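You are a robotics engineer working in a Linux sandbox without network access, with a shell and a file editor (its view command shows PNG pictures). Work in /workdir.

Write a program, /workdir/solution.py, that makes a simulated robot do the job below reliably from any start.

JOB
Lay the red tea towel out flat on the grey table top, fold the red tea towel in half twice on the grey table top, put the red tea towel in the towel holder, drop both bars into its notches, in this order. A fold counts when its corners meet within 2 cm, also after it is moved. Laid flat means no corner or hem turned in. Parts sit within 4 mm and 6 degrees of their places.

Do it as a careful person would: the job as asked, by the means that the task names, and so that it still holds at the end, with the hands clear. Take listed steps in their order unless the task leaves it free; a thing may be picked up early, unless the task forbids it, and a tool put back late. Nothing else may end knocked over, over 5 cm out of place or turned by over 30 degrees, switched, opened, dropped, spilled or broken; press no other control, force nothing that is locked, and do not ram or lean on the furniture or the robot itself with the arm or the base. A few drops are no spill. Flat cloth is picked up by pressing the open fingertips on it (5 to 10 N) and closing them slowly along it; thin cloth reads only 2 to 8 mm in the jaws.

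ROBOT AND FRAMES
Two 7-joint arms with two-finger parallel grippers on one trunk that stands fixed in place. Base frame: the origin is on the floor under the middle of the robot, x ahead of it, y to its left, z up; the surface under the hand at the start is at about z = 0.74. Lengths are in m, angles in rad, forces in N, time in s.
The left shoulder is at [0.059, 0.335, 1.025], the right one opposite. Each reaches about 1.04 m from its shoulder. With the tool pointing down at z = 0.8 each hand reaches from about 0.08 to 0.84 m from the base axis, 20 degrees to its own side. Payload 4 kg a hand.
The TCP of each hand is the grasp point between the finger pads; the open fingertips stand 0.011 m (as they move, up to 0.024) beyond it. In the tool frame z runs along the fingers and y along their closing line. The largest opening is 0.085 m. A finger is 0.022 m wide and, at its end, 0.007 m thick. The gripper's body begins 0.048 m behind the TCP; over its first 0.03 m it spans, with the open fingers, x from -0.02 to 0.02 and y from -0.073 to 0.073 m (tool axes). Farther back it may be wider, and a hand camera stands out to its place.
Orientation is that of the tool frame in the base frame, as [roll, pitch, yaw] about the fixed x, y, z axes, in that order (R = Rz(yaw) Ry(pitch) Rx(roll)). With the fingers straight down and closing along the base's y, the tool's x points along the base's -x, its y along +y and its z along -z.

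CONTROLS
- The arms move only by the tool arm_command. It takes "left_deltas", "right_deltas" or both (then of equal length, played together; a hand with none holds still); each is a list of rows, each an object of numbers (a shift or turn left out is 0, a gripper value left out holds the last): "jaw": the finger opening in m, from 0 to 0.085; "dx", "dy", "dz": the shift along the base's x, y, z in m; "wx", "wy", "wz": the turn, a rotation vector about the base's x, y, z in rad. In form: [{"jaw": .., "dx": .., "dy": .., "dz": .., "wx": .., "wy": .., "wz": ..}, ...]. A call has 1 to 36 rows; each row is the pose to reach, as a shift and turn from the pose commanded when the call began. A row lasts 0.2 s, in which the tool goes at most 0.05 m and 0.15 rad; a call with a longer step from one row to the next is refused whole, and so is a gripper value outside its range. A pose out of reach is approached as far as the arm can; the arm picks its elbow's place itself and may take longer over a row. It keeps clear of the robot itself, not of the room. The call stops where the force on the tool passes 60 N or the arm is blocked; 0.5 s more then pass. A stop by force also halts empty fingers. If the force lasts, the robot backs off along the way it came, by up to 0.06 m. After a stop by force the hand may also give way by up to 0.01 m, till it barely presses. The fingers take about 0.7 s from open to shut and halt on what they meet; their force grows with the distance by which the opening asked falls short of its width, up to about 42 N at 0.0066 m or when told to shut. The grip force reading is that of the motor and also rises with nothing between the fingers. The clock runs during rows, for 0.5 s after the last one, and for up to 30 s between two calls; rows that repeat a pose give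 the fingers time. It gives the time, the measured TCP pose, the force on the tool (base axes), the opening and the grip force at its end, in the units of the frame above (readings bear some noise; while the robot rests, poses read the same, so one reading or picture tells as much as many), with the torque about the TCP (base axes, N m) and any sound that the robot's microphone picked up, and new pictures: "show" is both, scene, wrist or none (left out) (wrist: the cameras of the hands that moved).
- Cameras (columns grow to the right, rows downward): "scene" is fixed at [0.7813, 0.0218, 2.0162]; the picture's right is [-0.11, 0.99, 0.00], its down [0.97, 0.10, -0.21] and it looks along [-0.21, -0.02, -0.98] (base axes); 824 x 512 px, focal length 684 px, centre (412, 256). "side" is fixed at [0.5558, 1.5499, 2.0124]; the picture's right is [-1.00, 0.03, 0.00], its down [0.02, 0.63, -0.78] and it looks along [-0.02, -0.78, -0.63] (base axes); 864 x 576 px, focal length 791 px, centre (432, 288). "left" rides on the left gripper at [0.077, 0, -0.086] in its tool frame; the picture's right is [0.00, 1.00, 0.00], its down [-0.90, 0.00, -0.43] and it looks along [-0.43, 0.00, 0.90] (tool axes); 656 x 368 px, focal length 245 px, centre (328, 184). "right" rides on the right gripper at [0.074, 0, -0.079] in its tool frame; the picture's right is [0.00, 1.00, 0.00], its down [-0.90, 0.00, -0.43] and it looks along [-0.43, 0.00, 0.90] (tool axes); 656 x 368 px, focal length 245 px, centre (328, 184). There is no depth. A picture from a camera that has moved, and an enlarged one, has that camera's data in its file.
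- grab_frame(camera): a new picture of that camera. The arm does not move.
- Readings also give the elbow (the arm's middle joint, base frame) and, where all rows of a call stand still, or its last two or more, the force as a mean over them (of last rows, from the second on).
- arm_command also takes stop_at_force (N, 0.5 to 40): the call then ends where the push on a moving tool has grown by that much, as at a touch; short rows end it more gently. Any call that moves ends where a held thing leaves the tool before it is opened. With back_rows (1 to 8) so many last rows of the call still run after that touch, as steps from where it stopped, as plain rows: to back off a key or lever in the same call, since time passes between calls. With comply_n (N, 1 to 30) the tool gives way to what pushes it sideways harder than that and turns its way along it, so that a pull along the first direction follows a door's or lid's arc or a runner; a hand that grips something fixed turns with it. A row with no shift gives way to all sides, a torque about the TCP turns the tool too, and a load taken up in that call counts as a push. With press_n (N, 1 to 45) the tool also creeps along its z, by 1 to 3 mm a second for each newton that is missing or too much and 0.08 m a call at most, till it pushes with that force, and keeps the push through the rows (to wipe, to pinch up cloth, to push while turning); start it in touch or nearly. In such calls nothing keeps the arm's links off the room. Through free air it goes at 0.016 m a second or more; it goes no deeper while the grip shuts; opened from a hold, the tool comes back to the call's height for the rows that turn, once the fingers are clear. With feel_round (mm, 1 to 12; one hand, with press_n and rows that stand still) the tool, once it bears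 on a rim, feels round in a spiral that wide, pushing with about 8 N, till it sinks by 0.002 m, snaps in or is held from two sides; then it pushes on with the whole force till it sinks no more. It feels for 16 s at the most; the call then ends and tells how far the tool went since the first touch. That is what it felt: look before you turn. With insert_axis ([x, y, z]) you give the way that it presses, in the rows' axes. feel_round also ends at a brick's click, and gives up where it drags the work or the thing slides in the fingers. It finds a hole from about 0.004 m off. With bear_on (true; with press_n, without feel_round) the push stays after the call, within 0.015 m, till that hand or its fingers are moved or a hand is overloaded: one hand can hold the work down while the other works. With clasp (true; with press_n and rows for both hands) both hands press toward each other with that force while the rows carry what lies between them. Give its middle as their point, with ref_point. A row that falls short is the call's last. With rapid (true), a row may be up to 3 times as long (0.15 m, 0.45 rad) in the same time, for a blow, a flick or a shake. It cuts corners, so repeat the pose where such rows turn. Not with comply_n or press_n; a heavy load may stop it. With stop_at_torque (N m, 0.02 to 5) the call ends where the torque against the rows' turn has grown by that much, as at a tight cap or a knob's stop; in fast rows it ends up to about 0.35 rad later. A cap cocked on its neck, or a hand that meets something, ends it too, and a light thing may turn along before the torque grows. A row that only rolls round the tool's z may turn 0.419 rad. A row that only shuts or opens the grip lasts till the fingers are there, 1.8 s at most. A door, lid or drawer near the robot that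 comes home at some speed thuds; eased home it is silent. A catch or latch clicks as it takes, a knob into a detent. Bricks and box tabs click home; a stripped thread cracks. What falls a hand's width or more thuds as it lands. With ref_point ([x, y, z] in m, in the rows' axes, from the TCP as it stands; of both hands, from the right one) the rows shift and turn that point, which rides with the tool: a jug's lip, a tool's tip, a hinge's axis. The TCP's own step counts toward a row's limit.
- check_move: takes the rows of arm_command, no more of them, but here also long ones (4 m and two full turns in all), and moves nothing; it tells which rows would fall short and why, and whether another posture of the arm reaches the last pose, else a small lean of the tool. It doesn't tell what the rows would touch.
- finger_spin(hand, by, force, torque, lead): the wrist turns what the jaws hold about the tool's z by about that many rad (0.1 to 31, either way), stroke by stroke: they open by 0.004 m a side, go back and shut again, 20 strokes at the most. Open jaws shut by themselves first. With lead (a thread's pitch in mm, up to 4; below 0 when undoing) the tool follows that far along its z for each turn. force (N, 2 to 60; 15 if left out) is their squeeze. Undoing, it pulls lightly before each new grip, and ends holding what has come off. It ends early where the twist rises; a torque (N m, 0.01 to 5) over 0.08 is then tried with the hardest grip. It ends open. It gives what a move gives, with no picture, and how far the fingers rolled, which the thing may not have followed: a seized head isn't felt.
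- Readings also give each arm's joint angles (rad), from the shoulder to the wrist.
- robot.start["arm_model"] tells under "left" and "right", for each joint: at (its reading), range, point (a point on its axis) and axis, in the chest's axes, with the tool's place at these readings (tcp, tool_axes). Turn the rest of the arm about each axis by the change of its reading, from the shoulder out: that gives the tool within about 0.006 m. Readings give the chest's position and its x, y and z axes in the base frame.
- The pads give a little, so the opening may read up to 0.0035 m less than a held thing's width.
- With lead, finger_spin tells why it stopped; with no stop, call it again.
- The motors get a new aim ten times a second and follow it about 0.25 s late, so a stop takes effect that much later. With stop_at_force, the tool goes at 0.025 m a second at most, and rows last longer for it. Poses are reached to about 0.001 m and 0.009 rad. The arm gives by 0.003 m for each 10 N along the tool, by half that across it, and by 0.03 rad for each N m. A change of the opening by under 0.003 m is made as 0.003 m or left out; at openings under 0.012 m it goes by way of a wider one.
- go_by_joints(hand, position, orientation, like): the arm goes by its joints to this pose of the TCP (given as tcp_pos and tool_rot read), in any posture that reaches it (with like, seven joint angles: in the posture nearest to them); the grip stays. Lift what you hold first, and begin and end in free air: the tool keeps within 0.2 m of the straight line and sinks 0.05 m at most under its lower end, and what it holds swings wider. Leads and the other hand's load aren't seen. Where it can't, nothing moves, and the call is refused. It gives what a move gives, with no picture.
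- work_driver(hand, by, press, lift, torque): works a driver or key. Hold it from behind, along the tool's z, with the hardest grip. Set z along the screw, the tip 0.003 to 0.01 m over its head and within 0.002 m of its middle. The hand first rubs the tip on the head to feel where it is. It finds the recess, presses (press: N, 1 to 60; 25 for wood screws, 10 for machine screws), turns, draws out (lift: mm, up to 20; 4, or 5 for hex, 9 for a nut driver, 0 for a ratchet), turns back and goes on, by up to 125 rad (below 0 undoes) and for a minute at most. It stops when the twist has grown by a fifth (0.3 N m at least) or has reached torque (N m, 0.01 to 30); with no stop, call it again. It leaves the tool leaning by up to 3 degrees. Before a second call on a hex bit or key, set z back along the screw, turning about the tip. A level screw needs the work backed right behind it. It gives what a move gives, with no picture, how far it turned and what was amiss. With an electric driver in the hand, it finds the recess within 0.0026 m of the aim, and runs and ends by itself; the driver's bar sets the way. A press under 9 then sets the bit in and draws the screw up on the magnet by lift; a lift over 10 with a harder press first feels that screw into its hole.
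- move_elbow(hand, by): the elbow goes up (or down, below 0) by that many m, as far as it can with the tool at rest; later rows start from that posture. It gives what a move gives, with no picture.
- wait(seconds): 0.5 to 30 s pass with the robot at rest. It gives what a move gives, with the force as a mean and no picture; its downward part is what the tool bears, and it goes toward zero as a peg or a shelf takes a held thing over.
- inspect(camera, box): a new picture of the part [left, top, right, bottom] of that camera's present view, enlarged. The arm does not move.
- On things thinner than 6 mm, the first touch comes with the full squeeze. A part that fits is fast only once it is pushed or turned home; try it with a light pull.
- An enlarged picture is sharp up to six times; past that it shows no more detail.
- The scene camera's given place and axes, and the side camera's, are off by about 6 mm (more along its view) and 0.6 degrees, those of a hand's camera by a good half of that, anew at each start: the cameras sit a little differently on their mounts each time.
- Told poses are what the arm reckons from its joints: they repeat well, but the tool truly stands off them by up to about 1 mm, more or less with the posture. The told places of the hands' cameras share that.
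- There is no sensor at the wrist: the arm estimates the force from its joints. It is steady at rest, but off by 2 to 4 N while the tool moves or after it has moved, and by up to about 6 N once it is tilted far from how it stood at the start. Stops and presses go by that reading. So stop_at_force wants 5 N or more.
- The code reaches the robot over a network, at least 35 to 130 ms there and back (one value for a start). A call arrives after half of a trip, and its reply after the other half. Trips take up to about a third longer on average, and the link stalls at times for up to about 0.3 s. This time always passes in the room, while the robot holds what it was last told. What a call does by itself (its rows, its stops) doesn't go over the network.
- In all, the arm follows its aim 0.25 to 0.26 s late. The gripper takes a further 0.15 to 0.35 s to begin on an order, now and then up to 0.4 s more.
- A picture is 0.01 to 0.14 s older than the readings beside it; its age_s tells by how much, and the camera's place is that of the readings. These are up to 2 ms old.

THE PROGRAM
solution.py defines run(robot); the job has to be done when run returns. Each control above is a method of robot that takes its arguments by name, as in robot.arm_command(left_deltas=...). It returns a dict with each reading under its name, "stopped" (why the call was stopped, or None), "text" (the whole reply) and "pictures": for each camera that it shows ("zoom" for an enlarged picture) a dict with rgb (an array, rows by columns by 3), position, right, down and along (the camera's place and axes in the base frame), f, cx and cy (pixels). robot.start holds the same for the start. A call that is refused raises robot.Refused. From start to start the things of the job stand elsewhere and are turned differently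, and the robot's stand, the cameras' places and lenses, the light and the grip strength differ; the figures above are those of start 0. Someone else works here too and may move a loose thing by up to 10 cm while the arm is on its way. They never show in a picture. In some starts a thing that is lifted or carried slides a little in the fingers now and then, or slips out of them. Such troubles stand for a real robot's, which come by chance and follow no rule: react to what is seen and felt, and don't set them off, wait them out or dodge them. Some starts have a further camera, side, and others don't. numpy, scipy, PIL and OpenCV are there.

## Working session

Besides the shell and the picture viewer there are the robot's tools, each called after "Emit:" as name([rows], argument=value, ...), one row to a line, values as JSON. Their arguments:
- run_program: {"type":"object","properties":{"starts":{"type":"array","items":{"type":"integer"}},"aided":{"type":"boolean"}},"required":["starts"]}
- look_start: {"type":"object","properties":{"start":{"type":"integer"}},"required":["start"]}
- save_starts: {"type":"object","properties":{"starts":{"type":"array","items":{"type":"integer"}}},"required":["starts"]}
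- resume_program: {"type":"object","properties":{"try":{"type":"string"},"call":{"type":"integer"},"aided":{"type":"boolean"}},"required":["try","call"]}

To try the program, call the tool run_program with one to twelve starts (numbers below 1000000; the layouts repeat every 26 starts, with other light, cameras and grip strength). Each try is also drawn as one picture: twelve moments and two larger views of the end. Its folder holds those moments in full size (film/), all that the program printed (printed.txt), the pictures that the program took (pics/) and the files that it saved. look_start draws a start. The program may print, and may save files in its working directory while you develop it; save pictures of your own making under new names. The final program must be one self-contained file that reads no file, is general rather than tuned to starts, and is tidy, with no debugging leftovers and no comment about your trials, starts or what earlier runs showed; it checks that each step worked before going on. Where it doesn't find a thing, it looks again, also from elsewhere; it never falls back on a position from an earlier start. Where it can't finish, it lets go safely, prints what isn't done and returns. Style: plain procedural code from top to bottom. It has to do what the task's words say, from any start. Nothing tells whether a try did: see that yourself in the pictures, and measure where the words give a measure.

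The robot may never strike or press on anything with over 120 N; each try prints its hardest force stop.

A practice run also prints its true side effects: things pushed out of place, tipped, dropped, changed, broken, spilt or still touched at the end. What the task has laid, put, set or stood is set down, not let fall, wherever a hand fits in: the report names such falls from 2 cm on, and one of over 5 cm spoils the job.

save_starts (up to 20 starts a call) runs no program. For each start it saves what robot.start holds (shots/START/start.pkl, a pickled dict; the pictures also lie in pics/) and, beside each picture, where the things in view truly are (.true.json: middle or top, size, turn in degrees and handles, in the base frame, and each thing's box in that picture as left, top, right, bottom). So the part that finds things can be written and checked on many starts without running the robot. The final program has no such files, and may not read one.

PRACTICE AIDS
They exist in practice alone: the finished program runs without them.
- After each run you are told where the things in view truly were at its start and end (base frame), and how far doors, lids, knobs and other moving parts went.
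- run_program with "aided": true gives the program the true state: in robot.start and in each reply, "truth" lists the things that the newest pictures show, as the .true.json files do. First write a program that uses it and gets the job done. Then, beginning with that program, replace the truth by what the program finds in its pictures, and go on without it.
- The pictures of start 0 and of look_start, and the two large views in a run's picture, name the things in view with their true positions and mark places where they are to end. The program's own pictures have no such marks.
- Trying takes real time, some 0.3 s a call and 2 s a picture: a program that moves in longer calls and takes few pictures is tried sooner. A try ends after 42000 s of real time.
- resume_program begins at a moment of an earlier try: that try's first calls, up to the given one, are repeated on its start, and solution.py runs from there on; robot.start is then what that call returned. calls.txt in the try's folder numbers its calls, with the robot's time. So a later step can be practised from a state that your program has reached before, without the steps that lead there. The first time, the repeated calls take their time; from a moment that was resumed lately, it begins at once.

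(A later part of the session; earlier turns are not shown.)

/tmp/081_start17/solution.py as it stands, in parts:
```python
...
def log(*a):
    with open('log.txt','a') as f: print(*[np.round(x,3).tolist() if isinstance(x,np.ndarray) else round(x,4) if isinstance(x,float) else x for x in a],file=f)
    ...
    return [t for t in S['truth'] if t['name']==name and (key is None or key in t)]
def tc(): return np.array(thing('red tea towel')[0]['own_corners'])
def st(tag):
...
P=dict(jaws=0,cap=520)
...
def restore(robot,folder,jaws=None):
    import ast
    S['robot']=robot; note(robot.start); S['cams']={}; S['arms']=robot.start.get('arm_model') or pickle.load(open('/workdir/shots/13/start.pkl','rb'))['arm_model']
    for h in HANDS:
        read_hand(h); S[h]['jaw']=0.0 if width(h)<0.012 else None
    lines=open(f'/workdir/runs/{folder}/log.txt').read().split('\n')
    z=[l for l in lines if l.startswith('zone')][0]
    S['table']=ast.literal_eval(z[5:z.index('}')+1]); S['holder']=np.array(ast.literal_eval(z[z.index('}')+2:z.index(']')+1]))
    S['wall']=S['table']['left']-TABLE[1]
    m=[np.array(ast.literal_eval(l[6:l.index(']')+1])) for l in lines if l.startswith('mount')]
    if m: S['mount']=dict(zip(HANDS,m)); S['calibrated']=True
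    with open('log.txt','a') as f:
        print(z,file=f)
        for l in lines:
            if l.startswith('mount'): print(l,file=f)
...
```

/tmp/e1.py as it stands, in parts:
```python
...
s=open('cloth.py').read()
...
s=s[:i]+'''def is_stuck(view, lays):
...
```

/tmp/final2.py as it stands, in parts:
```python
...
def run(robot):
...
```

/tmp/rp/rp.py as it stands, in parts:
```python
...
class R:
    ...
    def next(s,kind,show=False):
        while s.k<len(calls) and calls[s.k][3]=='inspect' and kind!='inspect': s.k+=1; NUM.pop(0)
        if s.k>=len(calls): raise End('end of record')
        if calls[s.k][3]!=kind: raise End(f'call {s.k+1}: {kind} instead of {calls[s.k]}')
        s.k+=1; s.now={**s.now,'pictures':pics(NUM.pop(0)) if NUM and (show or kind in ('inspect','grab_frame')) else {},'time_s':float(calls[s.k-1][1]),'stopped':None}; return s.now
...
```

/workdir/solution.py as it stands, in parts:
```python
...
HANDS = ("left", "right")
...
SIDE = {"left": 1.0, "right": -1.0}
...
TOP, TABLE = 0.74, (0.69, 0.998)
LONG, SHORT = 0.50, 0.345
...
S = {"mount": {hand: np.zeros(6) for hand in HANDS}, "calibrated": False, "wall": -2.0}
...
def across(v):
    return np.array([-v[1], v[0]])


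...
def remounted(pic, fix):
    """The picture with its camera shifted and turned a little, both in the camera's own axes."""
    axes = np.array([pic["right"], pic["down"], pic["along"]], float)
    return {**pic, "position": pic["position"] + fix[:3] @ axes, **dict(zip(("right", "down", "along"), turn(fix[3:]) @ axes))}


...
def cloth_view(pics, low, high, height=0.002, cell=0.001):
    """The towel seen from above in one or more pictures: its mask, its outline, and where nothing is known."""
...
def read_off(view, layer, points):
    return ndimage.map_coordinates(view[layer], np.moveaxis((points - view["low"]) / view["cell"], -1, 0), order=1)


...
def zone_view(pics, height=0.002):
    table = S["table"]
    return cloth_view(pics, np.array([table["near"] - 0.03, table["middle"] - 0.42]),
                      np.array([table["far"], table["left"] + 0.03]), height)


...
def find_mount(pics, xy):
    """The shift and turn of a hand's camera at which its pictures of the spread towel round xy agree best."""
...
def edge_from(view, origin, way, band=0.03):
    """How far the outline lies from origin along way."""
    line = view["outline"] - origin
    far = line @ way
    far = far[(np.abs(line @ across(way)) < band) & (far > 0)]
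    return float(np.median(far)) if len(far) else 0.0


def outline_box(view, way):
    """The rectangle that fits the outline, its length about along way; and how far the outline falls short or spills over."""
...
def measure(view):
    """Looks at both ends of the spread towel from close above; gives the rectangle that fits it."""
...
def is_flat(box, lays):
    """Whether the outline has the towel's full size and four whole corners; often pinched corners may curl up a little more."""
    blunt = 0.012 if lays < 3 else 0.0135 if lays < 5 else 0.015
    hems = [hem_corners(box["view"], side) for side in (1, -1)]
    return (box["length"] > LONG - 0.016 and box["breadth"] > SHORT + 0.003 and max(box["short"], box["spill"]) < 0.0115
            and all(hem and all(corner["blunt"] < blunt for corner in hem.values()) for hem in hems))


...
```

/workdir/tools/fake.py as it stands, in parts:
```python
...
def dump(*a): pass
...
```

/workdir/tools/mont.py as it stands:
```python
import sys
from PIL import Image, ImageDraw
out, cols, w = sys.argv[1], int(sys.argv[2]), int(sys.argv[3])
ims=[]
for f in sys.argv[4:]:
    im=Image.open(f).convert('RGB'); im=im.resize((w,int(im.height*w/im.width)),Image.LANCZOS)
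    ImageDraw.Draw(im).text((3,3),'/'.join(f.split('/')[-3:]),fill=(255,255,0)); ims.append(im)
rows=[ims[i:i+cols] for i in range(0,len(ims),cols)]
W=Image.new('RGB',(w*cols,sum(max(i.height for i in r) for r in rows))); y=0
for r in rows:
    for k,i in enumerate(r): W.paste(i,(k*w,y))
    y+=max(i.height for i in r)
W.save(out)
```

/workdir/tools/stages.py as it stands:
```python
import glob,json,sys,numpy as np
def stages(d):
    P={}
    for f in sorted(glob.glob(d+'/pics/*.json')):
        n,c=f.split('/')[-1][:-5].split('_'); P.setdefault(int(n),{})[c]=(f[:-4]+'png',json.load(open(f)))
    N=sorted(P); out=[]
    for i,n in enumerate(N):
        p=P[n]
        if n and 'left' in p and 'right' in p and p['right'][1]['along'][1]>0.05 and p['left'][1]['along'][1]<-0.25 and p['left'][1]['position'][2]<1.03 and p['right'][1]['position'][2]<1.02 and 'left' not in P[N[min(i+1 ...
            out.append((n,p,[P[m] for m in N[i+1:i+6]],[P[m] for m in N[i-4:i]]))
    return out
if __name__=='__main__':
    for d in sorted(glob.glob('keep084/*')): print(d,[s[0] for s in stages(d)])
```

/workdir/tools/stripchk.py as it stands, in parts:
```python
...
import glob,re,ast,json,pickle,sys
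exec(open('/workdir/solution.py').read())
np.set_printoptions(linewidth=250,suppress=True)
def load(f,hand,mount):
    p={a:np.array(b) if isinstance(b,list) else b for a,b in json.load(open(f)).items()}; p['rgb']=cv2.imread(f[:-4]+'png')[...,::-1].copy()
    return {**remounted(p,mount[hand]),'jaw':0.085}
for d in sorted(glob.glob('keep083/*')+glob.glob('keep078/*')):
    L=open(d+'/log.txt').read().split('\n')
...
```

Emit:
run_program(starts=[122,123,124,125,126,127,128,129,130,131,132,133])

```text
start 122: the program ran to its end; ended at 490 s after 194 calls; force stops 0; side effects: none; picture: runs/085_start122/film.png
truly, at the start (base frame, m): red tea towel middle [0.668, 0.224, 0.764], its own corners [[0.637, 0.311, 0.741], [0.563, 0.198, 0.741], [0.614, 0.089, 0.749], [0.753, 0.318, 0.746]], 20% lying open; grey table top top [0.778, 0.026, 0.74], turned -90.0 degrees; towel holder top [0.718, -0.274, 0.748], turned -90.0 degrees; dark wooden bar middle [0.472, -0.304, 0.751], turned 178.0 degrees; dark wooden bar middle [0.541, -0.281, 0.751], turned -172.0 degrees; towel holder middle [0.718, -0.274, 0.77], turned -90.0 degrees
truly, at the end (base frame, m): red tea towel middle [0.72, -0.259, 0.752], its own corners [[0.639, -0.138, 0.751], [0.646, -0.137, 0.75], [0.639, -0.142, 0.767], [0.64, -0.137, 0.761]], 26% lying open; grey table top top [0.778, 0.026, 0.74], turned -90.0 degrees; towel holder top [0.718, -0.274, 0.748], turned -90.0 degrees; dark wooden bar middle [0.717, -0.344, 0.793], turned 90.0 degrees; dark wooden bar middle [0.718, -0.204, 0.793], turned -90.0 degrees; scrap dish middle [0.543, 0.634, 0.751], turned -90.0 degrees; towel holder middle [0.718, -0.274, 0.77], turned -90.0 degrees
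Laying the towel flat goes on at 39 s: stopped in row 17 (left hand): the held thing left the tool
The bars are looked for again at 395 s: the bar is not in the hand
The bars are looked for again at 420 s: the bar is not in the hand
The towel lies folded in the holder, and both bars sit in their notches.

start 123: the program ran to its end; ended at 949 s after 349 calls; force stops 0; side effects: none; picture: runs/085_start123/film.png
truly, at the start (base frame, m): red tea towel middle [0.535, 0.221, 0.767], its own corners [[0.47, 0.294, 0.744], [0.446, 0.192, 0.741], [0.529, 0.177, 0.783], [0.654, 0.333, 0.741]], 17% lying open; grey table top top [0.678, 0.026, 0.74], turned -90.0 degrees; towel holder top [0.618, -0.274, 0.748], turned -90.0 degrees; dark wooden bar middle [0.386, -0.284, 0.751], turned 180.0 degrees; dark wooden bar middle [0.448, -0.276, 0.751], turned -178.0 degrees; towel holder middle [0.618, -0.274, 0.77], turned -90.0 degrees
truly, at the end (base frame, m): red tea towel middle [0.567, 0.194, 0.743], its own corners [[0.71, 0.42, 0.774], [0.397, 0.421, 0.741], [0.431, -0.062, 0.741], [0.689, -0.021, 0.743]], 82% lying open; grey table top top [0.678, 0.026, 0.74], turned -90.0 degrees; towel holder top [0.618, -0.274, 0.748], turned -90.0 degrees; dark wooden bar middle [0.386, -0.284, 0.751], turned 180.0 degrees; dark wooden bar middle [0.448, -0.276, 0.751], turned -178.0 degrees; towel holder middle [0.618, -0.274, 0.77], turned -90.0 degrees; leaflet middle [0.847, 0.774, 0.873], turned -90.0 degrees; scrap dish middle [0.443, 0.634, 0.751], turned -90.0 degrees
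The towel is begun again at 301 s: the layers of the second fold do not lie on each other
The towel is begun again at 576 s: the corners of the second fold do not meet
Laying the towel flat goes on at 683 s: the towel does not open
A lift ended early at 726 s: stopped in row 4 (right hand): the held thing left the tool
The towel is begun again at 854 s: the corners of the second fold do not meet
Not done: laying, folding and stowing the towel; dropping the bars into their notches (the towel does not lie flat).

start 124: the program ran to its end; ended at 1048 s after 414 calls; force stops 0; side effects: none; picture: runs/085_start124/film.png
truly, at the start (base frame, m): red tea towel middle [0.581, 0.161, 0.766], its own corners [[0.586, 0.253, 0.752], [0.482, 0.173, 0.741], [0.492, 0.061, 0.774], [0.738, 0.224, 0.742]], 20% lying open; grey table top top [0.728, -0.024, 0.74], turned -90.0 degrees; towel holder top [0.668, -0.324, 0.748], turned -90.0 degrees; dark wooden bar middle [0.431, -0.306, 0.751], turned 180.0 degrees; dark wooden bar middle [0.502, -0.367, 0.751], turned 179.0 degrees; towel holder middle [0.668, -0.324, 0.77], turned -90.0 degrees
truly, at the end (base frame, m): red tea towel middle [0.658, -0.316, 0.752], its own corners [[0.568, -0.2, 0.758], [0.566, -0.212, 0.761], [0.572, -0.203, 0.749], [0.567, -0.209, 0.756]], 25% lying open; grey table top top [0.728, -0.024, 0.74], turned -90.0 degrees; towel holder top [0.668, -0.324, 0.748], turned -90.0 degrees; dark wooden bar middle [0.666, -0.394, 0.793], turned -90.0 degrees; dark wooden bar middle [0.669, -0.254, 0.793], turned 90.0 degrees; scrap dish middle [0.493, 0.584, 0.751], turned -90.0 degrees; towel holder middle [0.668, -0.324, 0.77], turned -90.0 degrees
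The towel is begun again at 274 s: the corners of the second fold do not meet
The towel is begun again at 573 s: the corners of the second fold do not meet
The bars are looked for again at 867 s: the bar is not in the hand
The bars are looked for again at 895 s: the bar is not in the hand
The bars are looked for again at 920 s: the bar is not in the hand
The bars are looked for again at 972 s: the bar is not in the hand
The bars are looked for again at 1001 s: the bar is not in the hand
The towel lies folded in the holder, and both bars sit in their notches.

start 125: the program ran to its end; ended at 350 s after 150 calls; force stops 0; side effects: none; picture: runs/085_start125/film.png
truly, at the start (base frame, m): red tea towel middle [0.621, 0.122, 0.767], its own corners [[0.643, 0.207, 0.744], [0.535, 0.137, 0.743], [0.573, 0.095, 0.779], [0.776, 0.141, 0.741]], 18% lying open; grey table top top [0.678, -0.074, 0.74], turned -90.0 degrees; towel holder top [0.618, -0.374, 0.748], turned -90.0 degrees; dark wooden bar middle [0.365, -0.333, 0.751], turned -177.0 degrees; dark wooden bar middle [0.437, -0.407, 0.751], turned -173.0 degrees; towel holder middle [0.618, -0.374, 0.77], turned -90.0 degrees
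truly, at the end (base frame, m): red tea towel middle [0.62, -0.371, 0.751], its own corners [[0.537, -0.25, 0.762], [0.538, -0.252, 0.753], [0.539, -0.249, 0.75], [0.544, -0.25, 0.749]], 26% lying open; grey table top top [0.678, -0.074, 0.74], turned -90.0 degrees; towel holder top [0.618, -0.374, 0.748], turned -90.0 degrees; dark wooden bar middle [0.617, -0.445, 0.793], turned -90.0 degrees; dark wooden bar middle [0.617, -0.305, 0.793], turned -90.0 degrees; scrap dish middle [0.443, 0.534, 0.751], turned -90.0 degrees; towel holder middle [0.618, -0.374, 0.77], turned -90.0 degrees
The bars are looked for again at 280 s: the fingers met something beside the bar
The towel lies folded in the holder, and both bars sit in their notches.

start 126: the program ran to its end; ended at 935 s after 347 calls; force stops 0; side effects: none; picture: runs/085_start126/film.png
truly, at the start (base frame, m): red tea towel middle [0.498, -0.313, 0.765], its own corners [[0.528, -0.234, 0.744], [0.397, -0.269, 0.741], [0.468, -0.354, 0.776], [0.647, -0.274, 0.741]], 19% lying open; grey table top top [0.578, -0.474, 0.74], turned -90.0 degrees; towel holder top [0.518, -0.774, 0.748], turned -90.0 degrees; dark wooden bar middle [0.263, -0.726, 0.751], turned -180.0 degrees; dark wooden bar middle [0.348, -0.784, 0.751], turned 177.0 degrees; scrap dish middle [0.343, 0.134, 0.751], turned -90.0 degrees; tap handle middle [0.428, 0.274, 0.892], turned -90.0 degrees; ribbed cover nut middle [0.468, 0.274, 0.852], turned -90.0 degrees
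truly, at the end (base frame, m): red tea towel middle [0.54, -0.274, 0.741], its own corners [[0.379, -0.023, 0.748], [0.723, -0.042, 0.752], [0.713, -0.523, 0.741], [0.368, -0.501, 0.753]], 97% lying open; grey table top top [0.578, -0.474, 0.74], turned -90.0 degrees; towel holder top [0.518, -0.774, 0.748], turned -90.0 degrees; dark wooden bar middle [0.263, -0.726, 0.751], turned -180.0 degrees; dark wooden bar middle [0.348, -0.784, 0.751], turned 177.0 degrees; leaflet middle [0.747, 0.274, 0.873], turned -90.0 degrees; towel holder middle [0.518, -0.774, 0.77], turned -90.0 degrees
The towel is begun again at 280 s: the corners of the second fold do not meet
The towel is begun again at 546 s: the layers of the second fold do not lie on each other
Laying the towel flat goes on at 652 s: a hand fell short of its goal
Laying the towel flat goes on at 718 s: a hand fell short of its goal
Laying the towel flat goes on at 807 s: a hand fell short of its goal
Not done: laying, folding and stowing the towel; dropping the bars into their notches (the towel does not lie flat).

start 127: the program ran to its end; ended at 442 s after 190 calls; force stops 0; side effects: none; picture: runs/085_start127/film.png
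truly, at the start (base frame, m): red tea towel middle [0.587, -0.291, 0.763], its own corners [[0.545, -0.202, 0.742], [0.501, -0.305, 0.743], [0.585, -0.445, 0.741], [0.704, -0.187, 0.741]], 21% lying open; grey table top top [0.678, -0.474, 0.74], turned -90.0 degrees; towel holder top [0.618, -0.774, 0.748], turned -90.0 degrees; dark wooden bar middle [0.381, -0.81, 0.751], turned -179.0 degrees; dark wooden bar middle [0.43, -0.769, 0.751], turned -178.0 degrees; scrap dish middle [0.443, 0.134, 0.751], turned -90.0 degrees; tap handle middle [0.529, 0.274, 0.892], turned -90.0 degrees; ribbed cover nut middle [0.568, 0.274, 0.852], turned -90.0 degrees
truly, at the end (base frame, m): red tea towel middle [0.628, -0.768, 0.751], its own corners [[0.554, -0.643, 0.75], [0.559, -0.644, 0.749], [0.549, -0.643, 0.759], [0.551, -0.642, 0.757]], 26% lying open; grey table top top [0.678, -0.474, 0.74], turned -90.0 degrees; towel holder top [0.621, -0.774, 0.748], turned -91.0 degrees; dark wooden bar middle [0.621, -0.704, 0.793], turned -91.0 degrees; dark wooden bar middle [0.62, -0.844, 0.793], turned -91.0 degrees; scrap dish middle [0.443, 0.134, 0.751], turned -90.0 degrees; towel holder middle [0.621, -0.774, 0.77], turned -91.0 degrees
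The bars are looked for again at 326 s: the bar is not in the hand
The bars are looked for again at 357 s: the fingers met something beside the bar
The bars are looked for again at 388 s: the fingers met something beside the bar
The towel lies folded in the holder, and both bars sit in their notches.

start 128: the program ran to its end; ended at 1045 s after 379 calls; force stops 0; side effects: none; picture: runs/085_start128/film.png
truly, at the start (base frame, m): red tea towel middle [0.618, -0.087, 0.767], its own corners [[0.605, -0.001, 0.757], [0.529, -0.1, 0.741], [0.572, -0.21, 0.741], [0.72, 0.02, 0.742]], 19% lying open; grey table top top [0.728, -0.274, 0.74], turned -90.0 degrees; towel holder top [0.668, -0.574, 0.748], turned -90.0 degrees; dark wooden bar middle [0.444, -0.447, 0.751], turned 1.0 degrees; dark wooden bar middle [0.507, -0.553, 0.751], turned 179.0 degrees; towel holder middle [0.668, -0.574, 0.77], turned -90.0 degrees
truly, at the end (base frame, m): red tea towel middle [0.617, -0.045, 0.743], its own corners [[0.747, 0.203, 0.751], [0.442, 0.177, 0.741], [0.479, -0.24, 0.742], [0.739, -0.249, 0.765]], 79% lying open; grey table top top [0.728, -0.274, 0.74], turned -90.0 degrees; towel holder top [0.668, -0.574, 0.748], turned -90.0 degrees; dark wooden bar middle [0.444, -0.447, 0.751], turned 1.0 degrees; dark wooden bar middle [0.507, -0.553, 0.751], turned 179.0 degrees; leaflet middle [0.897, 0.474, 0.873], turned -90.0 degrees; scrap dish middle [0.493, 0.334, 0.751], turned -90.0 degrees; towel holder middle [0.668, -0.574, 0.77], turned -90.0 degrees
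The towel is begun again at 205 s: the layers of the first fold do not lie on each other
Laying the towel flat goes on at 232 s: stopped in row 14 (left hand): the held thing left the tool
The towel is begun again at 533 s: the layers of the first fold do not lie on each other
The towel is begun again at 700 s: the layers of the first fold do not lie on each other
The towel is begun again at 876 s: the layers of the first fold do not lie on each other
Not done: laying, folding and stowing the towel; dropping the bars into their notches (the towel does not lie flat).

start 129: the program ran to its end; ended at 1018 s after 360 calls; force stops 0; side effects: none; picture: runs/085_start129/film.png
truly, at the start (base frame, m): red tea towel middle [0.494, -0.124, 0.764], its own corners [[0.444, -0.038, 0.741], [0.407, -0.148, 0.741], [0.468, -0.167, 0.756], [0.618, -0.025, 0.742]], 18% lying open; grey table top top [0.578, -0.324, 0.74], turned -90.0 degrees; towel holder top [0.518, -0.624, 0.748], turned -90.0 degrees; dark wooden bar middle [0.292, -0.668, 0.751], turned -177.0 degrees; dark wooden bar middle [0.352, -0.608, 0.751], turned -177.0 degrees; towel holder middle [0.518, -0.624, 0.77], turned -90.0 degrees; scrap dish middle [0.343, 0.284, 0.751], turned -90.0 degrees
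truly, at the end (base frame, m): red tea towel middle [0.456, 0.009, 0.748], its own corners [[0.374, 0.12, 0.742], [0.381, 0.105, 0.751], [0.381, 0.135, 0.754], [0.38, 0.107, 0.757]], 25% lying open; grey table top top [0.578, -0.324, 0.74], turned -90.0 degrees; towel holder top [0.518, -0.624, 0.748], turned -90.0 degrees; dark wooden bar middle [0.292, -0.668, 0.751], turned -177.0 degrees; dark wooden bar middle [0.352, -0.608, 0.751], turned -177.0 degrees; scrap dish middle [0.343, 0.284, 0.751], turned -90.0 degrees
Laying the towel flat goes on at 113 s: the towel does not open
The towel is begun again at 353 s: the corners of the second fold do not meet
Laying the towel flat goes on at 416 s: stopped in row 9 (left hand): the held thing left the tool
Laying the towel flat goes on at 624 s: the towel does not open
The towel is begun again at 1012 s: the corners of the second fold do not meet
Not done: laying, folding and stowing the towel; dropping the bars into their notches (the folds did not come right).

start 130: the program ran to its end; ended at 351 s after 139 calls; force stops 0; side effects: none; picture: runs/085_start130/film.png
truly, at the start (base frame, m): red tea towel middle [0.424, 0.136, 0.764], its own corners [[0.403, 0.217, 0.745], [0.323, 0.13, 0.741], [0.355, 0.019, 0.758], [0.584, 0.217, 0.746]], 20% lying open; grey table top top [0.578, 0.026, 0.74], turned -90.0 degrees; towel holder top [0.518, -0.274, 0.748], turned -90.0 degrees; dark wooden bar middle [0.284, -0.263, 0.751], turned -5.0 degrees; dark wooden bar middle [0.341, -0.274, 0.751], turned -180.0 degrees; towel holder middle [0.518, -0.274, 0.77], turned -90.0 degrees
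truly, at the end (base frame, m): red tea towel middle [0.516, -0.268, 0.752], its own corners [[0.434, -0.145, 0.753], [0.428, -0.157, 0.754], [0.431, -0.152, 0.749], [0.43, -0.153, 0.75]], 26% lying open; grey table top top [0.578, 0.026, 0.74], turned -90.0 degrees; towel holder top [0.518, -0.274, 0.748], turned -90.0 degrees; dark wooden bar middle [0.518, -0.344, 0.793], turned -90.0 degrees; dark wooden bar middle [0.518, -0.204, 0.793], turned -90.0 degrees; scrap dish middle [0.343, 0.634, 0.751], turned -90.0 degrees; towel holder middle [0.518, -0.274, 0.77], turned -90.0 degrees
The towel lies folded in the holder, and both bars sit in their notches.

start 131: the program ran to its end; ended at 969 s after 346 calls; force stops 0; side effects: none; picture: runs/085_start131/film.png
truly, at the start (base frame, m): red tea towel middle [0.558, -0.349, 0.765], its own corners [[0.542, -0.246, 0.746], [0.435, -0.323, 0.741], [0.511, -0.495, 0.741], [0.707, -0.269, 0.741]], 22% lying open; grey table top top [0.678, -0.424, 0.74], turned -90.0 degrees; towel holder top [0.618, -0.724, 0.748], turned -90.0 degrees; dark wooden bar middle [0.386, -0.74, 0.751], turned -4.0 degrees; dark wooden bar middle [0.455, -0.742, 0.751], turned -179.0 degrees; towel holder middle [0.618, -0.724, 0.77], turned -90.0 degrees; scrap dish middle [0.443, 0.184, 0.751], turned -90.0 degrees
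truly, at the end (base frame, m): red tea towel middle [0.638, -0.246, 0.748], its own corners [[0.528, -0.048, 0.741], [0.572, -0.023, 0.741], [0.722, -0.472, 0.764], [0.679, -0.483, 0.741]], 36% lying open; grey table top top [0.678, -0.424, 0.74], turned -90.0 degrees; towel holder top [0.618, -0.724, 0.748], turned -90.0 degrees; dark wooden bar middle [0.386, -0.74, 0.751], turned -4.0 degrees; dark wooden bar middle [0.455, -0.742, 0.751], turned -179.0 degrees; tap handle middle [0.529, 0.324, 0.892], turned -90.0 degrees; towel holder middle [0.618, -0.724, 0.77], turned -90.0 degrees; scrap dish middle [0.443, 0.184, 0.751], turned -90.0 degrees; leaflet middle [0.847, 0.324, 0.873], turned -90.0 degrees
A lift ended early at 182 s: stopped in row 4 (left hand): the held thing left the tool
The towel is begun again at 316 s: the corners of the second fold do not meet
Laying the towel flat goes on at 416 s: the towel does not open
Laying the towel flat goes on at 513 s: the towel does not open
The towel is begun again at 759 s: the hanging corners are not firmly held
Laying the towel flat goes on at 805 s: the towel's top layer cannot be pinched
Laying the towel flat goes on at 841 s: the towel is not where it was
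Laying the towel flat goes on at 965 s: the towel does not open
Not done: laying, folding and stowing the towel; dropping the bars into their notches (the towel does not lie flat).

start 132: the program ran to its end; ended at 360 s after 148 calls; force stops 0; side effects: none; picture: runs/085_start132/film.png
truly, at the start (base frame, m): red tea towel middle [0.565, -0.262, 0.766], its own corners [[0.564, -0.181, 0.745], [0.472, -0.272, 0.743], [0.509, -0.385, 0.743], [0.692, -0.176, 0.741]], 18% lying open; grey table top top [0.678, -0.374, 0.74], turned -90.0 degrees; towel holder top [0.618, -0.674, 0.748], turned -90.0 degrees; dark wooden bar middle [0.381, -0.644, 0.751], turned -178.0 degrees; dark wooden bar middle [0.452, -0.625, 0.751], turned 178.0 degrees; towel holder middle [0.618, -0.674, 0.77], turned -90.0 degrees; scrap dish middle [0.443, 0.234, 0.751], turned -90.0 degrees
truly, at the end (base frame, m): red tea towel middle [0.621, -0.667, 0.751], its own corners [[0.541, -0.545, 0.75], [0.546, -0.547, 0.749], [0.54, -0.545, 0.76], [0.545, -0.544, 0.756]], 25% lying open; grey table top top [0.678, -0.374, 0.74], turned -90.0 degrees; towel holder top [0.618, -0.674, 0.748], turned -90.0 degrees; dark wooden bar middle [0.618, -0.603, 0.793], turned -90.0 degrees; dark wooden bar middle [0.616, -0.743, 0.793], turned 90.0 degrees; scrap dish middle [0.443, 0.234, 0.751], turned -90.0 degrees; tap handle middle [0.529, 0.374, 0.892], turned -90.0 degrees; ribbed cover nut middle [0.568, 0.374, 0.852], turned -90.0 degrees; towel holder middle [0.618, -0.674, 0.77], turned -90.0 degrees
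The towel lies folded in the holder, and both bars sit in their notches.

start 133: the program ran to its end; ended at 487 s after 183 calls; force stops 0; side effects: none; picture: runs/085_start133/film.png
truly, at the start (base frame, m): red tea towel middle [0.623, -0.326, 0.766], its own corners [[0.62, -0.24, 0.751], [0.535, -0.325, 0.745], [0.6, -0.336, 0.793], [0.773, -0.271, 0.741]], 16% lying open; grey table top top [0.678, -0.424, 0.74], turned -90.0 degrees; towel holder top [0.618, -0.724, 0.748], turned -90.0 degrees; dark wooden bar middle [0.366, -0.698, 0.751], turned 178.0 degrees; dark wooden bar middle [0.454, -0.748, 0.751], turned -176.0 degrees; scrap dish middle [0.443, 0.184, 0.751], turned -90.0 degrees; towel holder middle [0.618, -0.724, 0.77], turned -90.0 degrees; tap handle middle [0.529, 0.324, 0.892], turned -90.0 degrees; ribbed cover nut middle [0.568, 0.324, 0.852], turned -90.0 degrees
truly, at the end (base frame, m): red tea towel middle [0.622, -0.721, 0.751], its own corners [[0.542, -0.6, 0.765], [0.542, -0.6, 0.752], [0.545, -0.6, 0.75], [0.547, -0.6, 0.749]], 26% lying open; grey table top top [0.678, -0.424, 0.74], turned -90.0 degrees; towel holder top [0.618, -0.724, 0.748], turned -90.0 degrees; dark wooden bar middle [0.619, -0.655, 0.793], turned 90.0 degrees; dark wooden bar middle [0.618, -0.795, 0.793], turned -90.0 degrees; scrap dish middle [0.443, 0.184, 0.751], turned -90.0 degrees; towel holder middle [0.618, -0.724, 0.77], turned -90.0 degrees
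The towel lies folded in the holder, and both bars sit in their notches.
```

```bash
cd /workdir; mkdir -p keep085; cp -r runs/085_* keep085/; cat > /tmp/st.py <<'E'
import sys; sys.path.insert(0,'tools')
from stages import stages
import glob,subprocess
fs=[]
for d in sorted(glob.glob('keep085/*')):
    for n,p,after,before in stages(d):
        r=[a['right'][0] for a in after if 'right' in a]
        print(d,n,r[:2])
        fs.append((p['left'][0],p['right'][0],r[1] if len(r)>1 else r[0]))
import pickle; pickle.dump(fs,open('/tmp/fs.pkl','wb'))
h=(len(fs)+1)//2
subprocess.run(['python3','tools/mont.py','/tmp/a.png','6','330']+[f for t in fs for f in t])
E
python3 /tmp/st.py
```

```text
keep085/085_start122 135 ['keep085/085_start122/pics/138_right.png', 'keep085/085_start122/pics/141_right.png']
keep085/085_start123 129 ['keep085/085_start123/pics/133_right.png', 'keep085/085_start123/pics/135_right.png']
keep085/085_start123 251 ['keep085/085_start123/pics/255_right.png', 'keep085/085_start123/pics/257_right.png']
keep085/085_start123 361 ['keep085/085_start123/pics/364_right.png', 'keep085/085_start123/pics/366_right.png']
keep085/085_start124 128 ['keep085/085_start124/pics/132_right.png', 'keep085/085_start124/pics/134_right.png']
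keep085/085_start124 246 ['keep085/085_start124/pics/249_right.png', 'keep085/085_start124/pics/251_right.png']
keep085/085_start124 328 ['keep085/085_start124/pics/331_right.png', 'keep085/085_start124/pics/333_right.png']
keep085/085_start125 111 ['keep085/085_start125/pics/114_right.png', 'keep085/085_start125/pics/117_right.png']
keep085/085_start126 128 ['keep085/085_start126/pics/132_right.png', 'keep085/085_start126/pics/134_right.png']
keep085/085_start126 230 ['keep085/085_start126/pics/233_right.png', 'keep085/085_start126/pics/236_right.png']
keep085/085_start127 108 ['keep085/085_start127/pics/112_right.png', 'keep085/085_start127/pics/114_right.png']
keep085/085_start129 150 ['keep085/085_start129/pics/153_right.png', 'keep085/085_start129/pics/156_right.png']
keep085/085_start129 406 ['keep085/085_start129/pics/409_right.png', 'keep085/085_start129/pics/411_right.png']
keep085/085_start130 125 ['keep085/085_start130/pics/129_right.png', 'keep085/085_start130/pics/131_right.png']
keep085/085_start131 139 ['keep085/085_start131/pics/143_right.png', 'keep085/085_start131/pics/145_right.png']
keep085/085_start132 120 ['keep085/085_start132/pics/123_right.png', 'keep085/085_start132/pics/126_right.png']
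keep085/085_start133 174 ['keep085/085_start133/pics/178_right.png', 'keep085/085_start133/pics/180_right.png']
```

View /tmp/a.png

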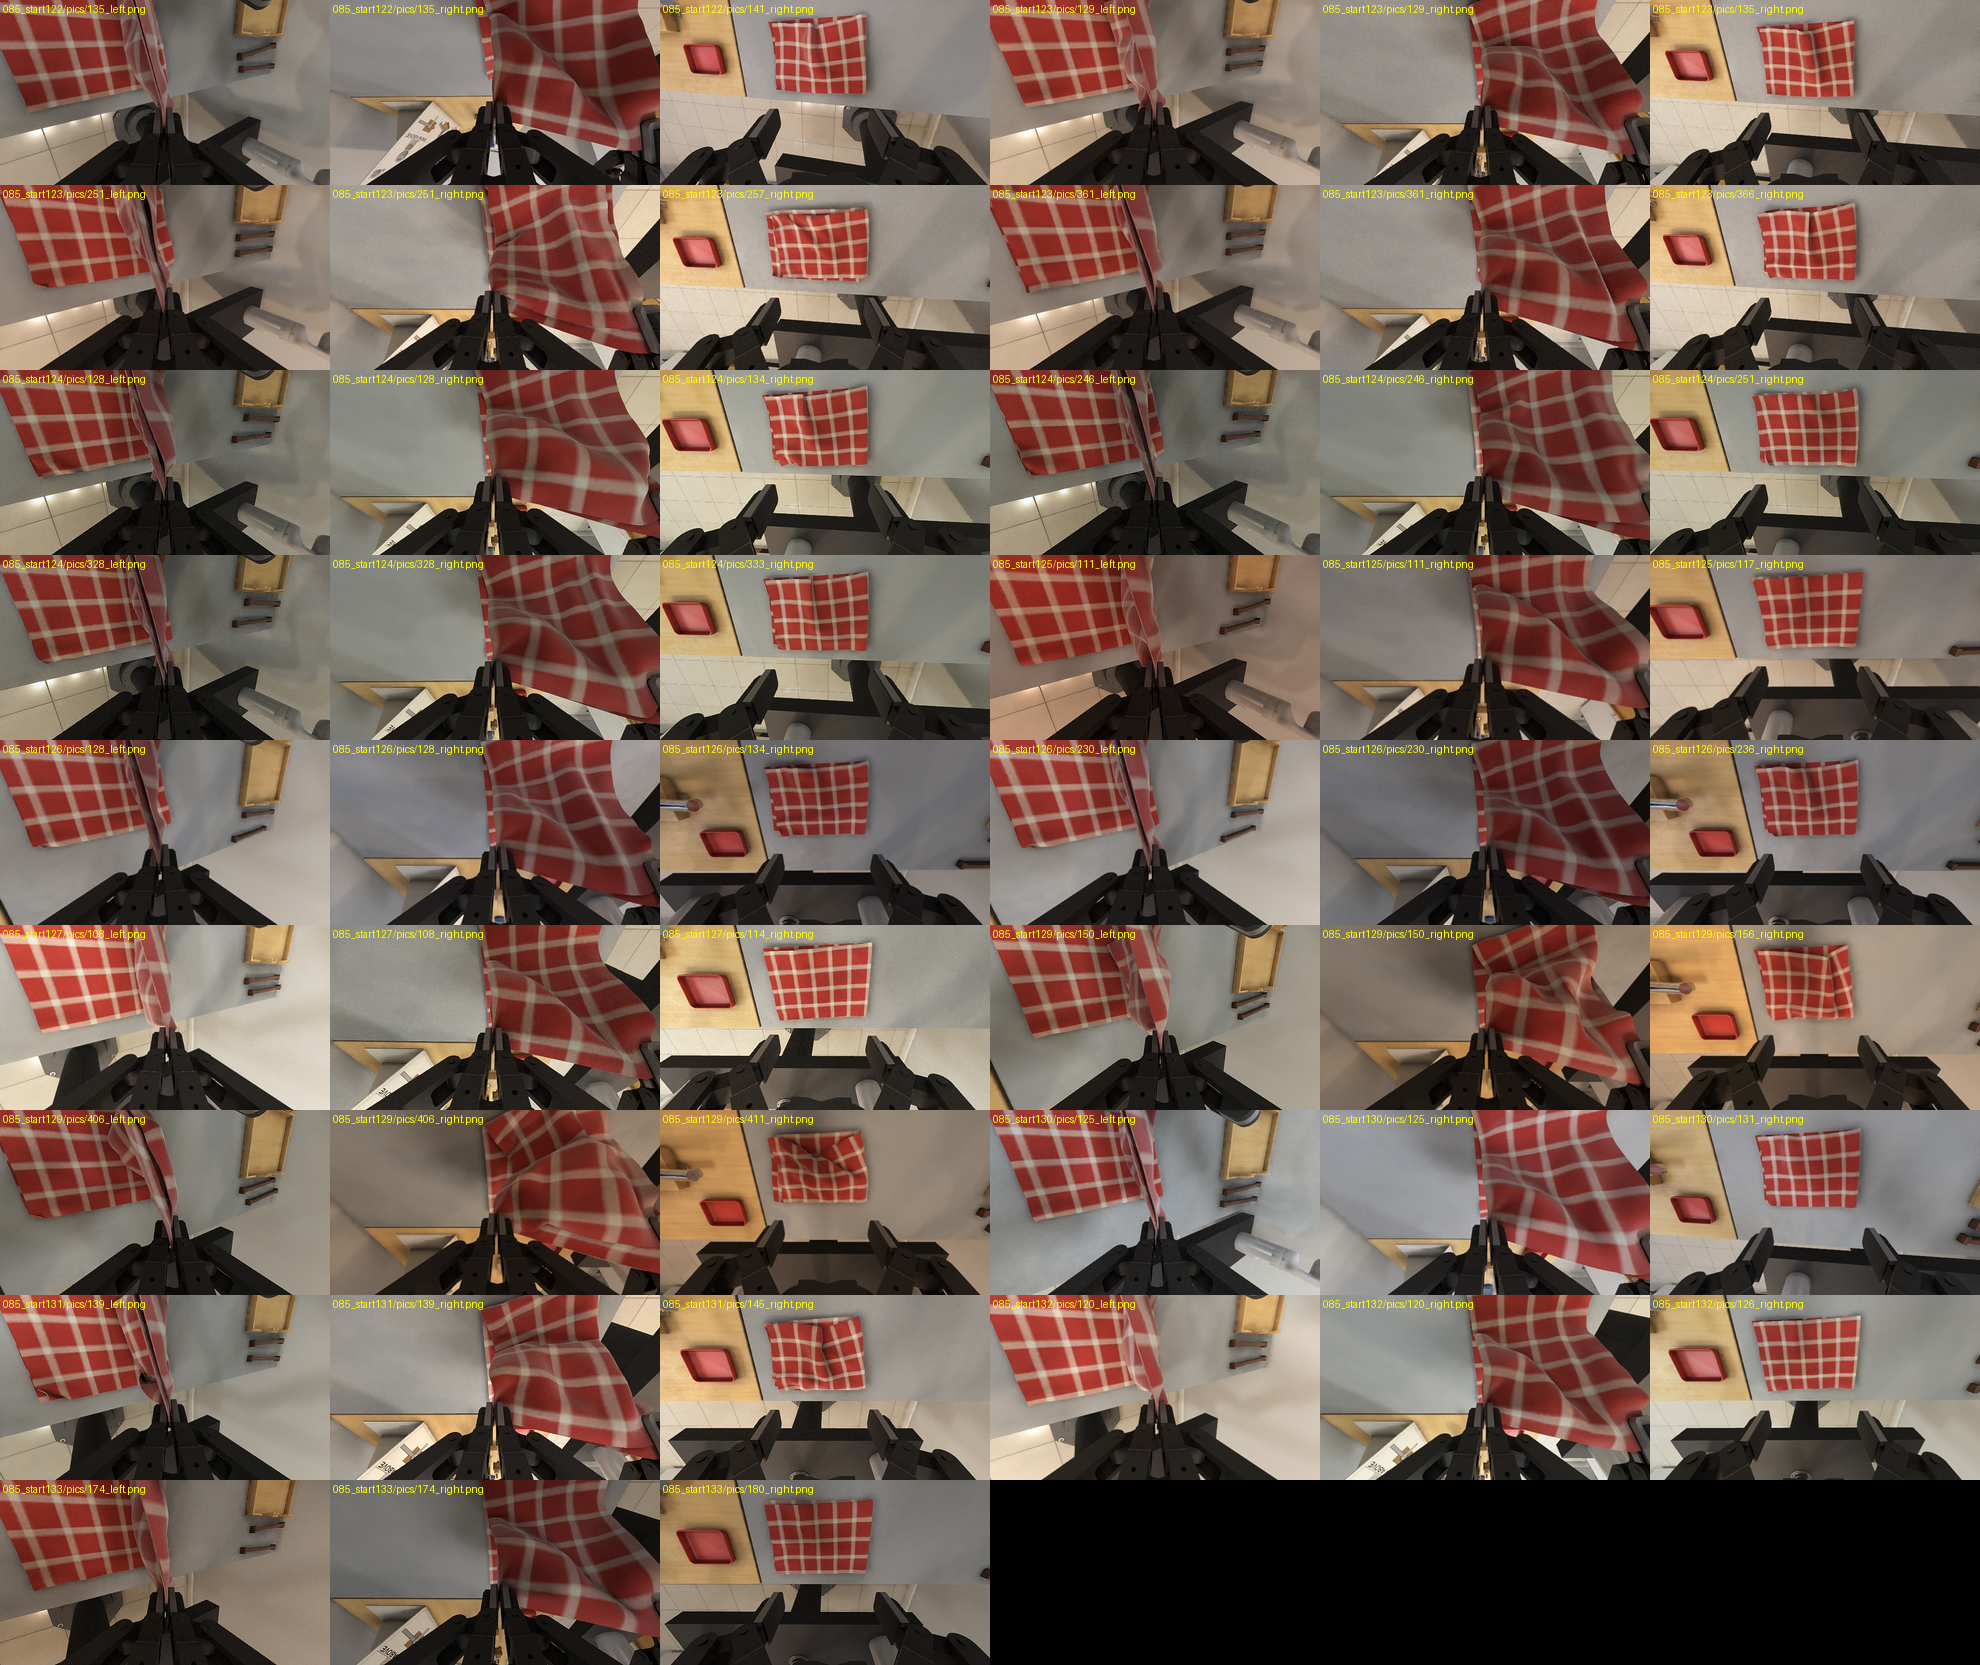

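```bash
cd /workdir; ls -l --time-style=full-iso runs/085_start*/calls.txt | cut -c30-120 | head -12; cat > tools/face.py <<'E'
import glob,re,ast,json,pickle,sys
exec(open('/workdir/solution.py').read())
np.set_printoptions(linewidth=250,suppress=True)
def phases(box):
    out=[]
    for w,half,bh in ((box['way'],.2175,.12),(across(box['way']),.1305,.2)):
        t=np.arange(-half,half,.001)
        p=read_off(box['view'],'red',box['middle']+t[:,None,None]*w+np.arange(-.02,.02,.001)[:,None]*across(w)).mean(1)
        c=((p-p.mean())*np.exp(-2j*np.pi*t/.0435)).mean(); out+= [round(math.degrees(np.angle(c))),round(abs(c),2)]
    return out
if __name__=='__main__':
  for d in sorted(glob.glob('keep083/*')+glob.glob('keep078/*')):
    L=open(d+'/log.txt').read().split('\n'); z=[l for l in L if l.startswith('zone')][0]; S['table']=ast.literal_eval(z[5:z.index('}')+1])
    for f in sorted(glob.glob(d+'/v*measure.pkl')):
        pics,truth=pickle.load(open(f,'rb')); v=zone_view(pics)
        if v['area']<.9*LONG*SHORT: continue
        c=np.array([t for t in truth if t['name']=='red tea towel'][0]['own_corners'])
        a,b=c[1]-c[0],c[3]-c[0]
        print(d[8:],f[-15:-12],'face',int(np.sign(a[0]*b[1]-a[1]*b[0])),'c0',np.sign(c[0]-c.mean(0))[:2],phases(outline_box(v,[0.,1.])))
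E
python3 tools/face.py; sed -n '/^def read_off/,/^def off_outline/p;/^def weave_match/,/^def tip_at/p' solution.py
```

```text
 1970-01-01 00:00:00.000000000 +0000 runs/085_start122/calls.txt
 1970-01-01 00:00:00.000000000 +0000 runs/085_start123/calls.txt
 1970-01-01 00:00:00.000000000 +0000 runs/085_start124/calls.txt
 1970-01-01 00:00:00.000000000 +0000 runs/085_start125/calls.txt
 1970-01-01 00:00:00.000000000 +0000 runs/085_start126/calls.txt
 1970-01-01 00:00:00.000000000 +0000 runs/085_start127/calls.txt
 1970-01-01 00:00:00.000000000 +0000 runs/085_start128/calls.txt
 1970-01-01 00:00:00.000000000 +0000 runs/085_start129/calls.txt
 1970-01-01 00:00:00.000000000 +0000 runs/085_start130/calls.txt
 1970-01-01 00:00:00.000000000 +0000 runs/085_start131/calls.txt
 1970-01-01 00:00:00.000000000 +0000 runs/085_start132/calls.txt
 1970-01-01 00:00:00.000000000 +0000 runs/085_start133/calls.txt
078_start1 v17 face -1 c0 [-1.  1.] [-147, np.float64(0.12), -162, np.float64(0.12)]
078_start17 v23 face -1 c0 [ 1. -1.] [140, np.float64(0.12), 117, np.float64(0.13)]
078_start18 v38 face -1 c0 [-1.  1.] [-137, np.float64(0.12), -175, np.float64(0.14)]
078_start2 v23 face 1 c0 [1. 1.] [-142, np.float64(0.12), 118, np.float64(0.13)]
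078_start3 v32 face 1 c0 [-1. -1.] [134, np.float64(0.13), -160, np.float64(0.12)]
078_start3 v34 face 1 c0 [-1. -1.] [136, np.float64(0.12), -167, np.float64(0.13)]
078_start3 v38 face -1 c0 [ 1. -1.] [145, np.float64(0.13), 114, np.float64(0.13)]
078_start5 v17 face -1 c0 [ 1. -1.] [144, np.float64(0.12), 133, np.float64(0.13)]
078_start6 v17 face -1 c0 [ 1. -1.] [141, np.float64(0.12), 123, np.float64(0.13)]
078_start8 v46 face -1 c0 [-1.  1.] [-144, np.float64(0.12), -178, np.float64(0.12)]
083_start0 v16 face -1 c0 [ 1. -1.] [150, np.float64(0.13), 127, np.float64(0.13)]
083_start0 v46 face 1 c0 [1. 1.] [-144, np.float64(0.12), 147, np.float64(0.13)]
083_start10 v18 face -1 c0 [-1.  1.] [-149, np.float64(0.12), -166, np.float64(0.13)]
083_start12 v19 face -1 c0 [-1.  1.] [-130, np.float64(0.12), 174, np.float64(0.13)]
083_start14 v29 face -1 c0 [ 1. -1.] [24, np.float64(0.12), 122, np.float64(0.15)]
083_start14 v47 face -1 c0 [ 1. -1.] [138, np.float64(0.11), 126, np.float64(0.13)]
083_start14 v51 face 1 c0 [-1. -1.] [136, np.float64(0.11), -164, np.float64(0.12)]
083_start14 v53 face 1 c0 [-1. -1.] [141, np.float64(0.13), -117, np.float64(0.13)]
083_start14 v57 face -1 c0 [ 1. -1.] [143, np.float64(0.12), 106, np.float64(0.14)]
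083_start16 v20 face 1 c0 [-1. -1.] [144, np.float64(0.12), -176, np.float64(0.12)]
083_start19 v25 face -1 c0 [-1.  1.] [-140, np.float64(0.11), -168, np.float64(0.12)]
083_start28 v19 face -1 c0 [-1.  1.] [-140, np.float64(0.13), -165, np.float64(0.13)]
083_start30 v16 face -1 c0 [-1.  1.] [-144, np.float64(0.13), -167, np.float64(0.13)]
083_start30 v20 face 1 c0 [1. 1.] [-149, np.float64(0.13), 125, np.float64(0.13)]
083_start30 v47 face -1 c0 [ 1. -1.] [154, np.float64(0.13), 123, np.float64(0.14)]
083_start30 v49 face -1 c0 [ 1. -1.] [145, np.float64(0.12), 131, np.float64(0.14)]
083_start37 v17 face -1 c0 [-1.  1.] [-142, np.float64(0.11), -174, np.float64(0.13)]
083_start37 v38 face 1 c0 [-1. -1.] [132, np.float64(0.12), 168, np.float64(0.12)]
083_start37 v45 face 1 c0 [-1. -1.] [126, np.float64(0.12), -178, np.float64(0.11)]
083_start39 v16 face -1 c0 [-1.  1.] [-132, np.float64(0.12), -161, np.float64(0.12)]
083_start7 v20 face -1 c0 [ 1. -1.] [141, np.float64(0.12), 120, np.float64(0.13)]
083_start9 v47 face 1 c0 [1. 1.] [-148, np.float64(0.13), 150, np.float64(0.13)]
def read_off(view, layer, points):
    return ndimage.map_coordinates(view[layer], np.moveaxis((points - view["low"]) / view["cell"], -1, 0), order=1)


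def off_outline(view, point):
def weave_match(view, xy, way, radius=0.033):
    """How the checks round xy run: the size of the number tells how plainly, its real part how well along and across way."""
    i, j = np.round((xy - view["low"]) / view["cell"]).astype(int)
    r = int(radius / view["cell"])
    box = np.s_[max(i - r, 0):max(i + r, 2), max(j - r, 0):max(j + r, 2)]
    inside = cv2.erode(view["mask"] & view["known"], disc(3))[box]
    if inside.sum() < 200:
        return 0j
    dx, dy = np.gradient(cv2.GaussianBlur(view["red"][box], (0, 0), 1.5))
    weight = (dx ** 2 + dy ** 2) * inside
    return np.sum(weight * np.exp(4j * (np.arctan2(dy, dx) - heading(way)))) / (weight.sum() + 1e-9)


def tip_at(view, index):
```

```bash
cd /workdir; cat > tools/face2.py <<'E'
import glob,json,sys,pickle
sys.path.insert(0,'tools')
from stages import stages
exec(open('/workdir/solution.py').read())
np.set_printoptions(linewidth=250,suppress=True)
def phases(box):
    view,out=box['view'],[]
    for way,reach in ((box['way'],0.2175),(across(box['way']),0.1305)):
        middle=box['middle']+way*(edge_from(view,box['middle'],way)-edge_from(view,box['middle'],-way))/2
        t=np.arange(-reach,reach,.001)
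        red=read_off(view,'red',middle+t[:,None,None]*way+np.arange(-.02,.02,.001)[:,None]*across(way)).mean(1)
        out.append(round(math.degrees(np.angle(np.mean((red-red.mean())*np.exp(-2j*np.pi*t/.0435))))))
    return out
def load(f,fix):
    p={a:np.array(b) if isinstance(b,list) else b for a,b in json.load(open(f)).items()}; p['rgb']=cv2.imread(f[:-4]+'png')[...,::-1].copy()
    return {**remounted(p,fix),'jaw':0.085}
def one(d):
    J={}
    for f in sorted(glob.glob(d+'/pics/*.json')):
        n,c=f.split('/')[-1][:-5].split('_'); J.setdefault(int(n),{})[c]=f
    N=[n for n in sorted(J) if n and 'left' in J[n] and 'right' in J[n]]
    pos={n:{h:np.array(json.load(open(J[n][h]))['position']) for h in HANDS} for n in N}
    Z=[np.array([pos[n][h][2]-TOP for h in HANDS]) for n in N]
    def view_of(pics):
        c=np.mean([p['position'][:2] for p in pics[:2]],0); return cloth_view(pics,c-[.3,.42],c+[.45,.36])
    k=next(i for i in range(1,len(N)-4) if all(np.abs(Z[i+j]-z).max()<.006 for j,z in enumerate((.26,.3,.26,.44,.44))))
    m=view_of([load(J[N[k-1]][h],np.zeros(6)) for h in HANDS])['middle']
    mount={h:find_mount([load(J[n][h],np.zeros(6)) for n in N[k:k+5]+[N[k-1]]],m+[0,SIDE[h]*.16]) for h in HANDS}
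    ev=[(s[0],'LEVEL') for s in stages(d)]
    for i in range(1,len(N)):
        if np.abs(Z[i]-.27).max()<.005 and np.abs(Z[i-1]-.47).max()<.006:
            v=view_of([load(J[n][h],mount[h]) for n in N[i-1:i+1] for h in HANDS])
            if v['area']>.9*LONG*SHORT:
                b=outline_box(v,[0.,1.]); p=phases(b); ev.append((N[i],('A' if p[0]*p[1]>0 else 'B')+str(p)+('' if is_flat(b,2) else '~')))
    pickle.dump(mount,open(d+'/mount.pkl','wb'))
    return d[8:]+'  '+' '.join('%d:%s'%e for e in sorted(ev))
if __name__=='__main__':
    import multiprocessing as mp
    with mp.Pool(6) as P:
        for r in P.imap(one,sorted(glob.glob('keep084/*')+glob.glob('keep085/*'))): print(r,flush=True)
E
export OMP_NUM_THREADS=1; nproc; time timeout 200 python3 tools/face2.py
```

```text
1
084_start20  131:B[138, -146]~ 153:LEVEL 229:A[-145, -147]~ 241:B[-155, 149]~ 253:A[-135, -146]~ 260:A[-141, -149]~ 266:A[-149, -147]~ 278:B[-158, 143]~ 299:LEVEL 372:A[147, 148] 392:LEVEL
084_start21  130:A[159, 148] 152:LEVEL 224:B[-152, 138]~ 236:A[-137, -140] 256:LEVEL
084_start22  107:A[150, 143] 133:LEVEL
084_start23  95:A[-130, -154] 120:LEVEL
084_start24  103:A[-142, -150]~ 127:LEVEL
084_start25  96:A[140, 158]~ 110:B[139, -149] 135:LEVEL 252:B[-149, 144] 275:LEVEL 351:B[144, -147] 373:LEVEL
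084_start53  85:A[-142, -145] 110:LEVEL
084_start57  155:A[148, 146] 176:LEVEL
084_start60  90:A[-144, -154]~ 116:LEVEL
084_start67  95:A[-131, -146] 120:LEVEL 337:A[-133, -144]~ 348:B[-139, 147] 444:B[-146, 152]~ 456:A[-139, -148]~ 476:LEVEL
084_start70  160:B[144, -156]~ 421:B[-139, 149]~
084_start84  85:A[143, 143] 109:LEVEL
085_start122  115:A[-130, -160] 135:LEVEL
085_start123  109:A[-147, -148] 129:LEVEL 232:B[-144, 142] 251:LEVEL 343:B[127, -149]~ 361:LEVEL
085_start124  94:A[140, 143] 107:B[135, -143]~ 128:LEVEL 227:B[-152, 164] 246:LEVEL 309:B[145, -136] 328:LEVEL
085_start125  90:A[153, 143] 111:LEVEL
085_start126  91:A[140, 148]~ 104:B[137, -150] 128:LEVEL 203:B[138, -156] 230:LEVEL
085_start127  108:LEVEL
085_start128  85:A[-134, -152] 223:B[-153, 151] 291:B[-151, 143] 358:B[-154, 143]
085_start129  128:A[-137, -153] 150:LEVEL 383:B[-144, 154] 406:LEVEL
085_start130  103:B[140, -153] 125:LEVEL
085_start131  117:B[-148, 149] 139:LEVEL 287:B[-142, 151]~ 299:A[-138, -154]
085_start132  83:B[-152, 143]~ 97:A[-139, -144] 120:LEVEL
085_start133  152:A[138, 143] 174:LEVEL
real	0m25.036s
user	0m42.313s
sys	0m2.649s
```

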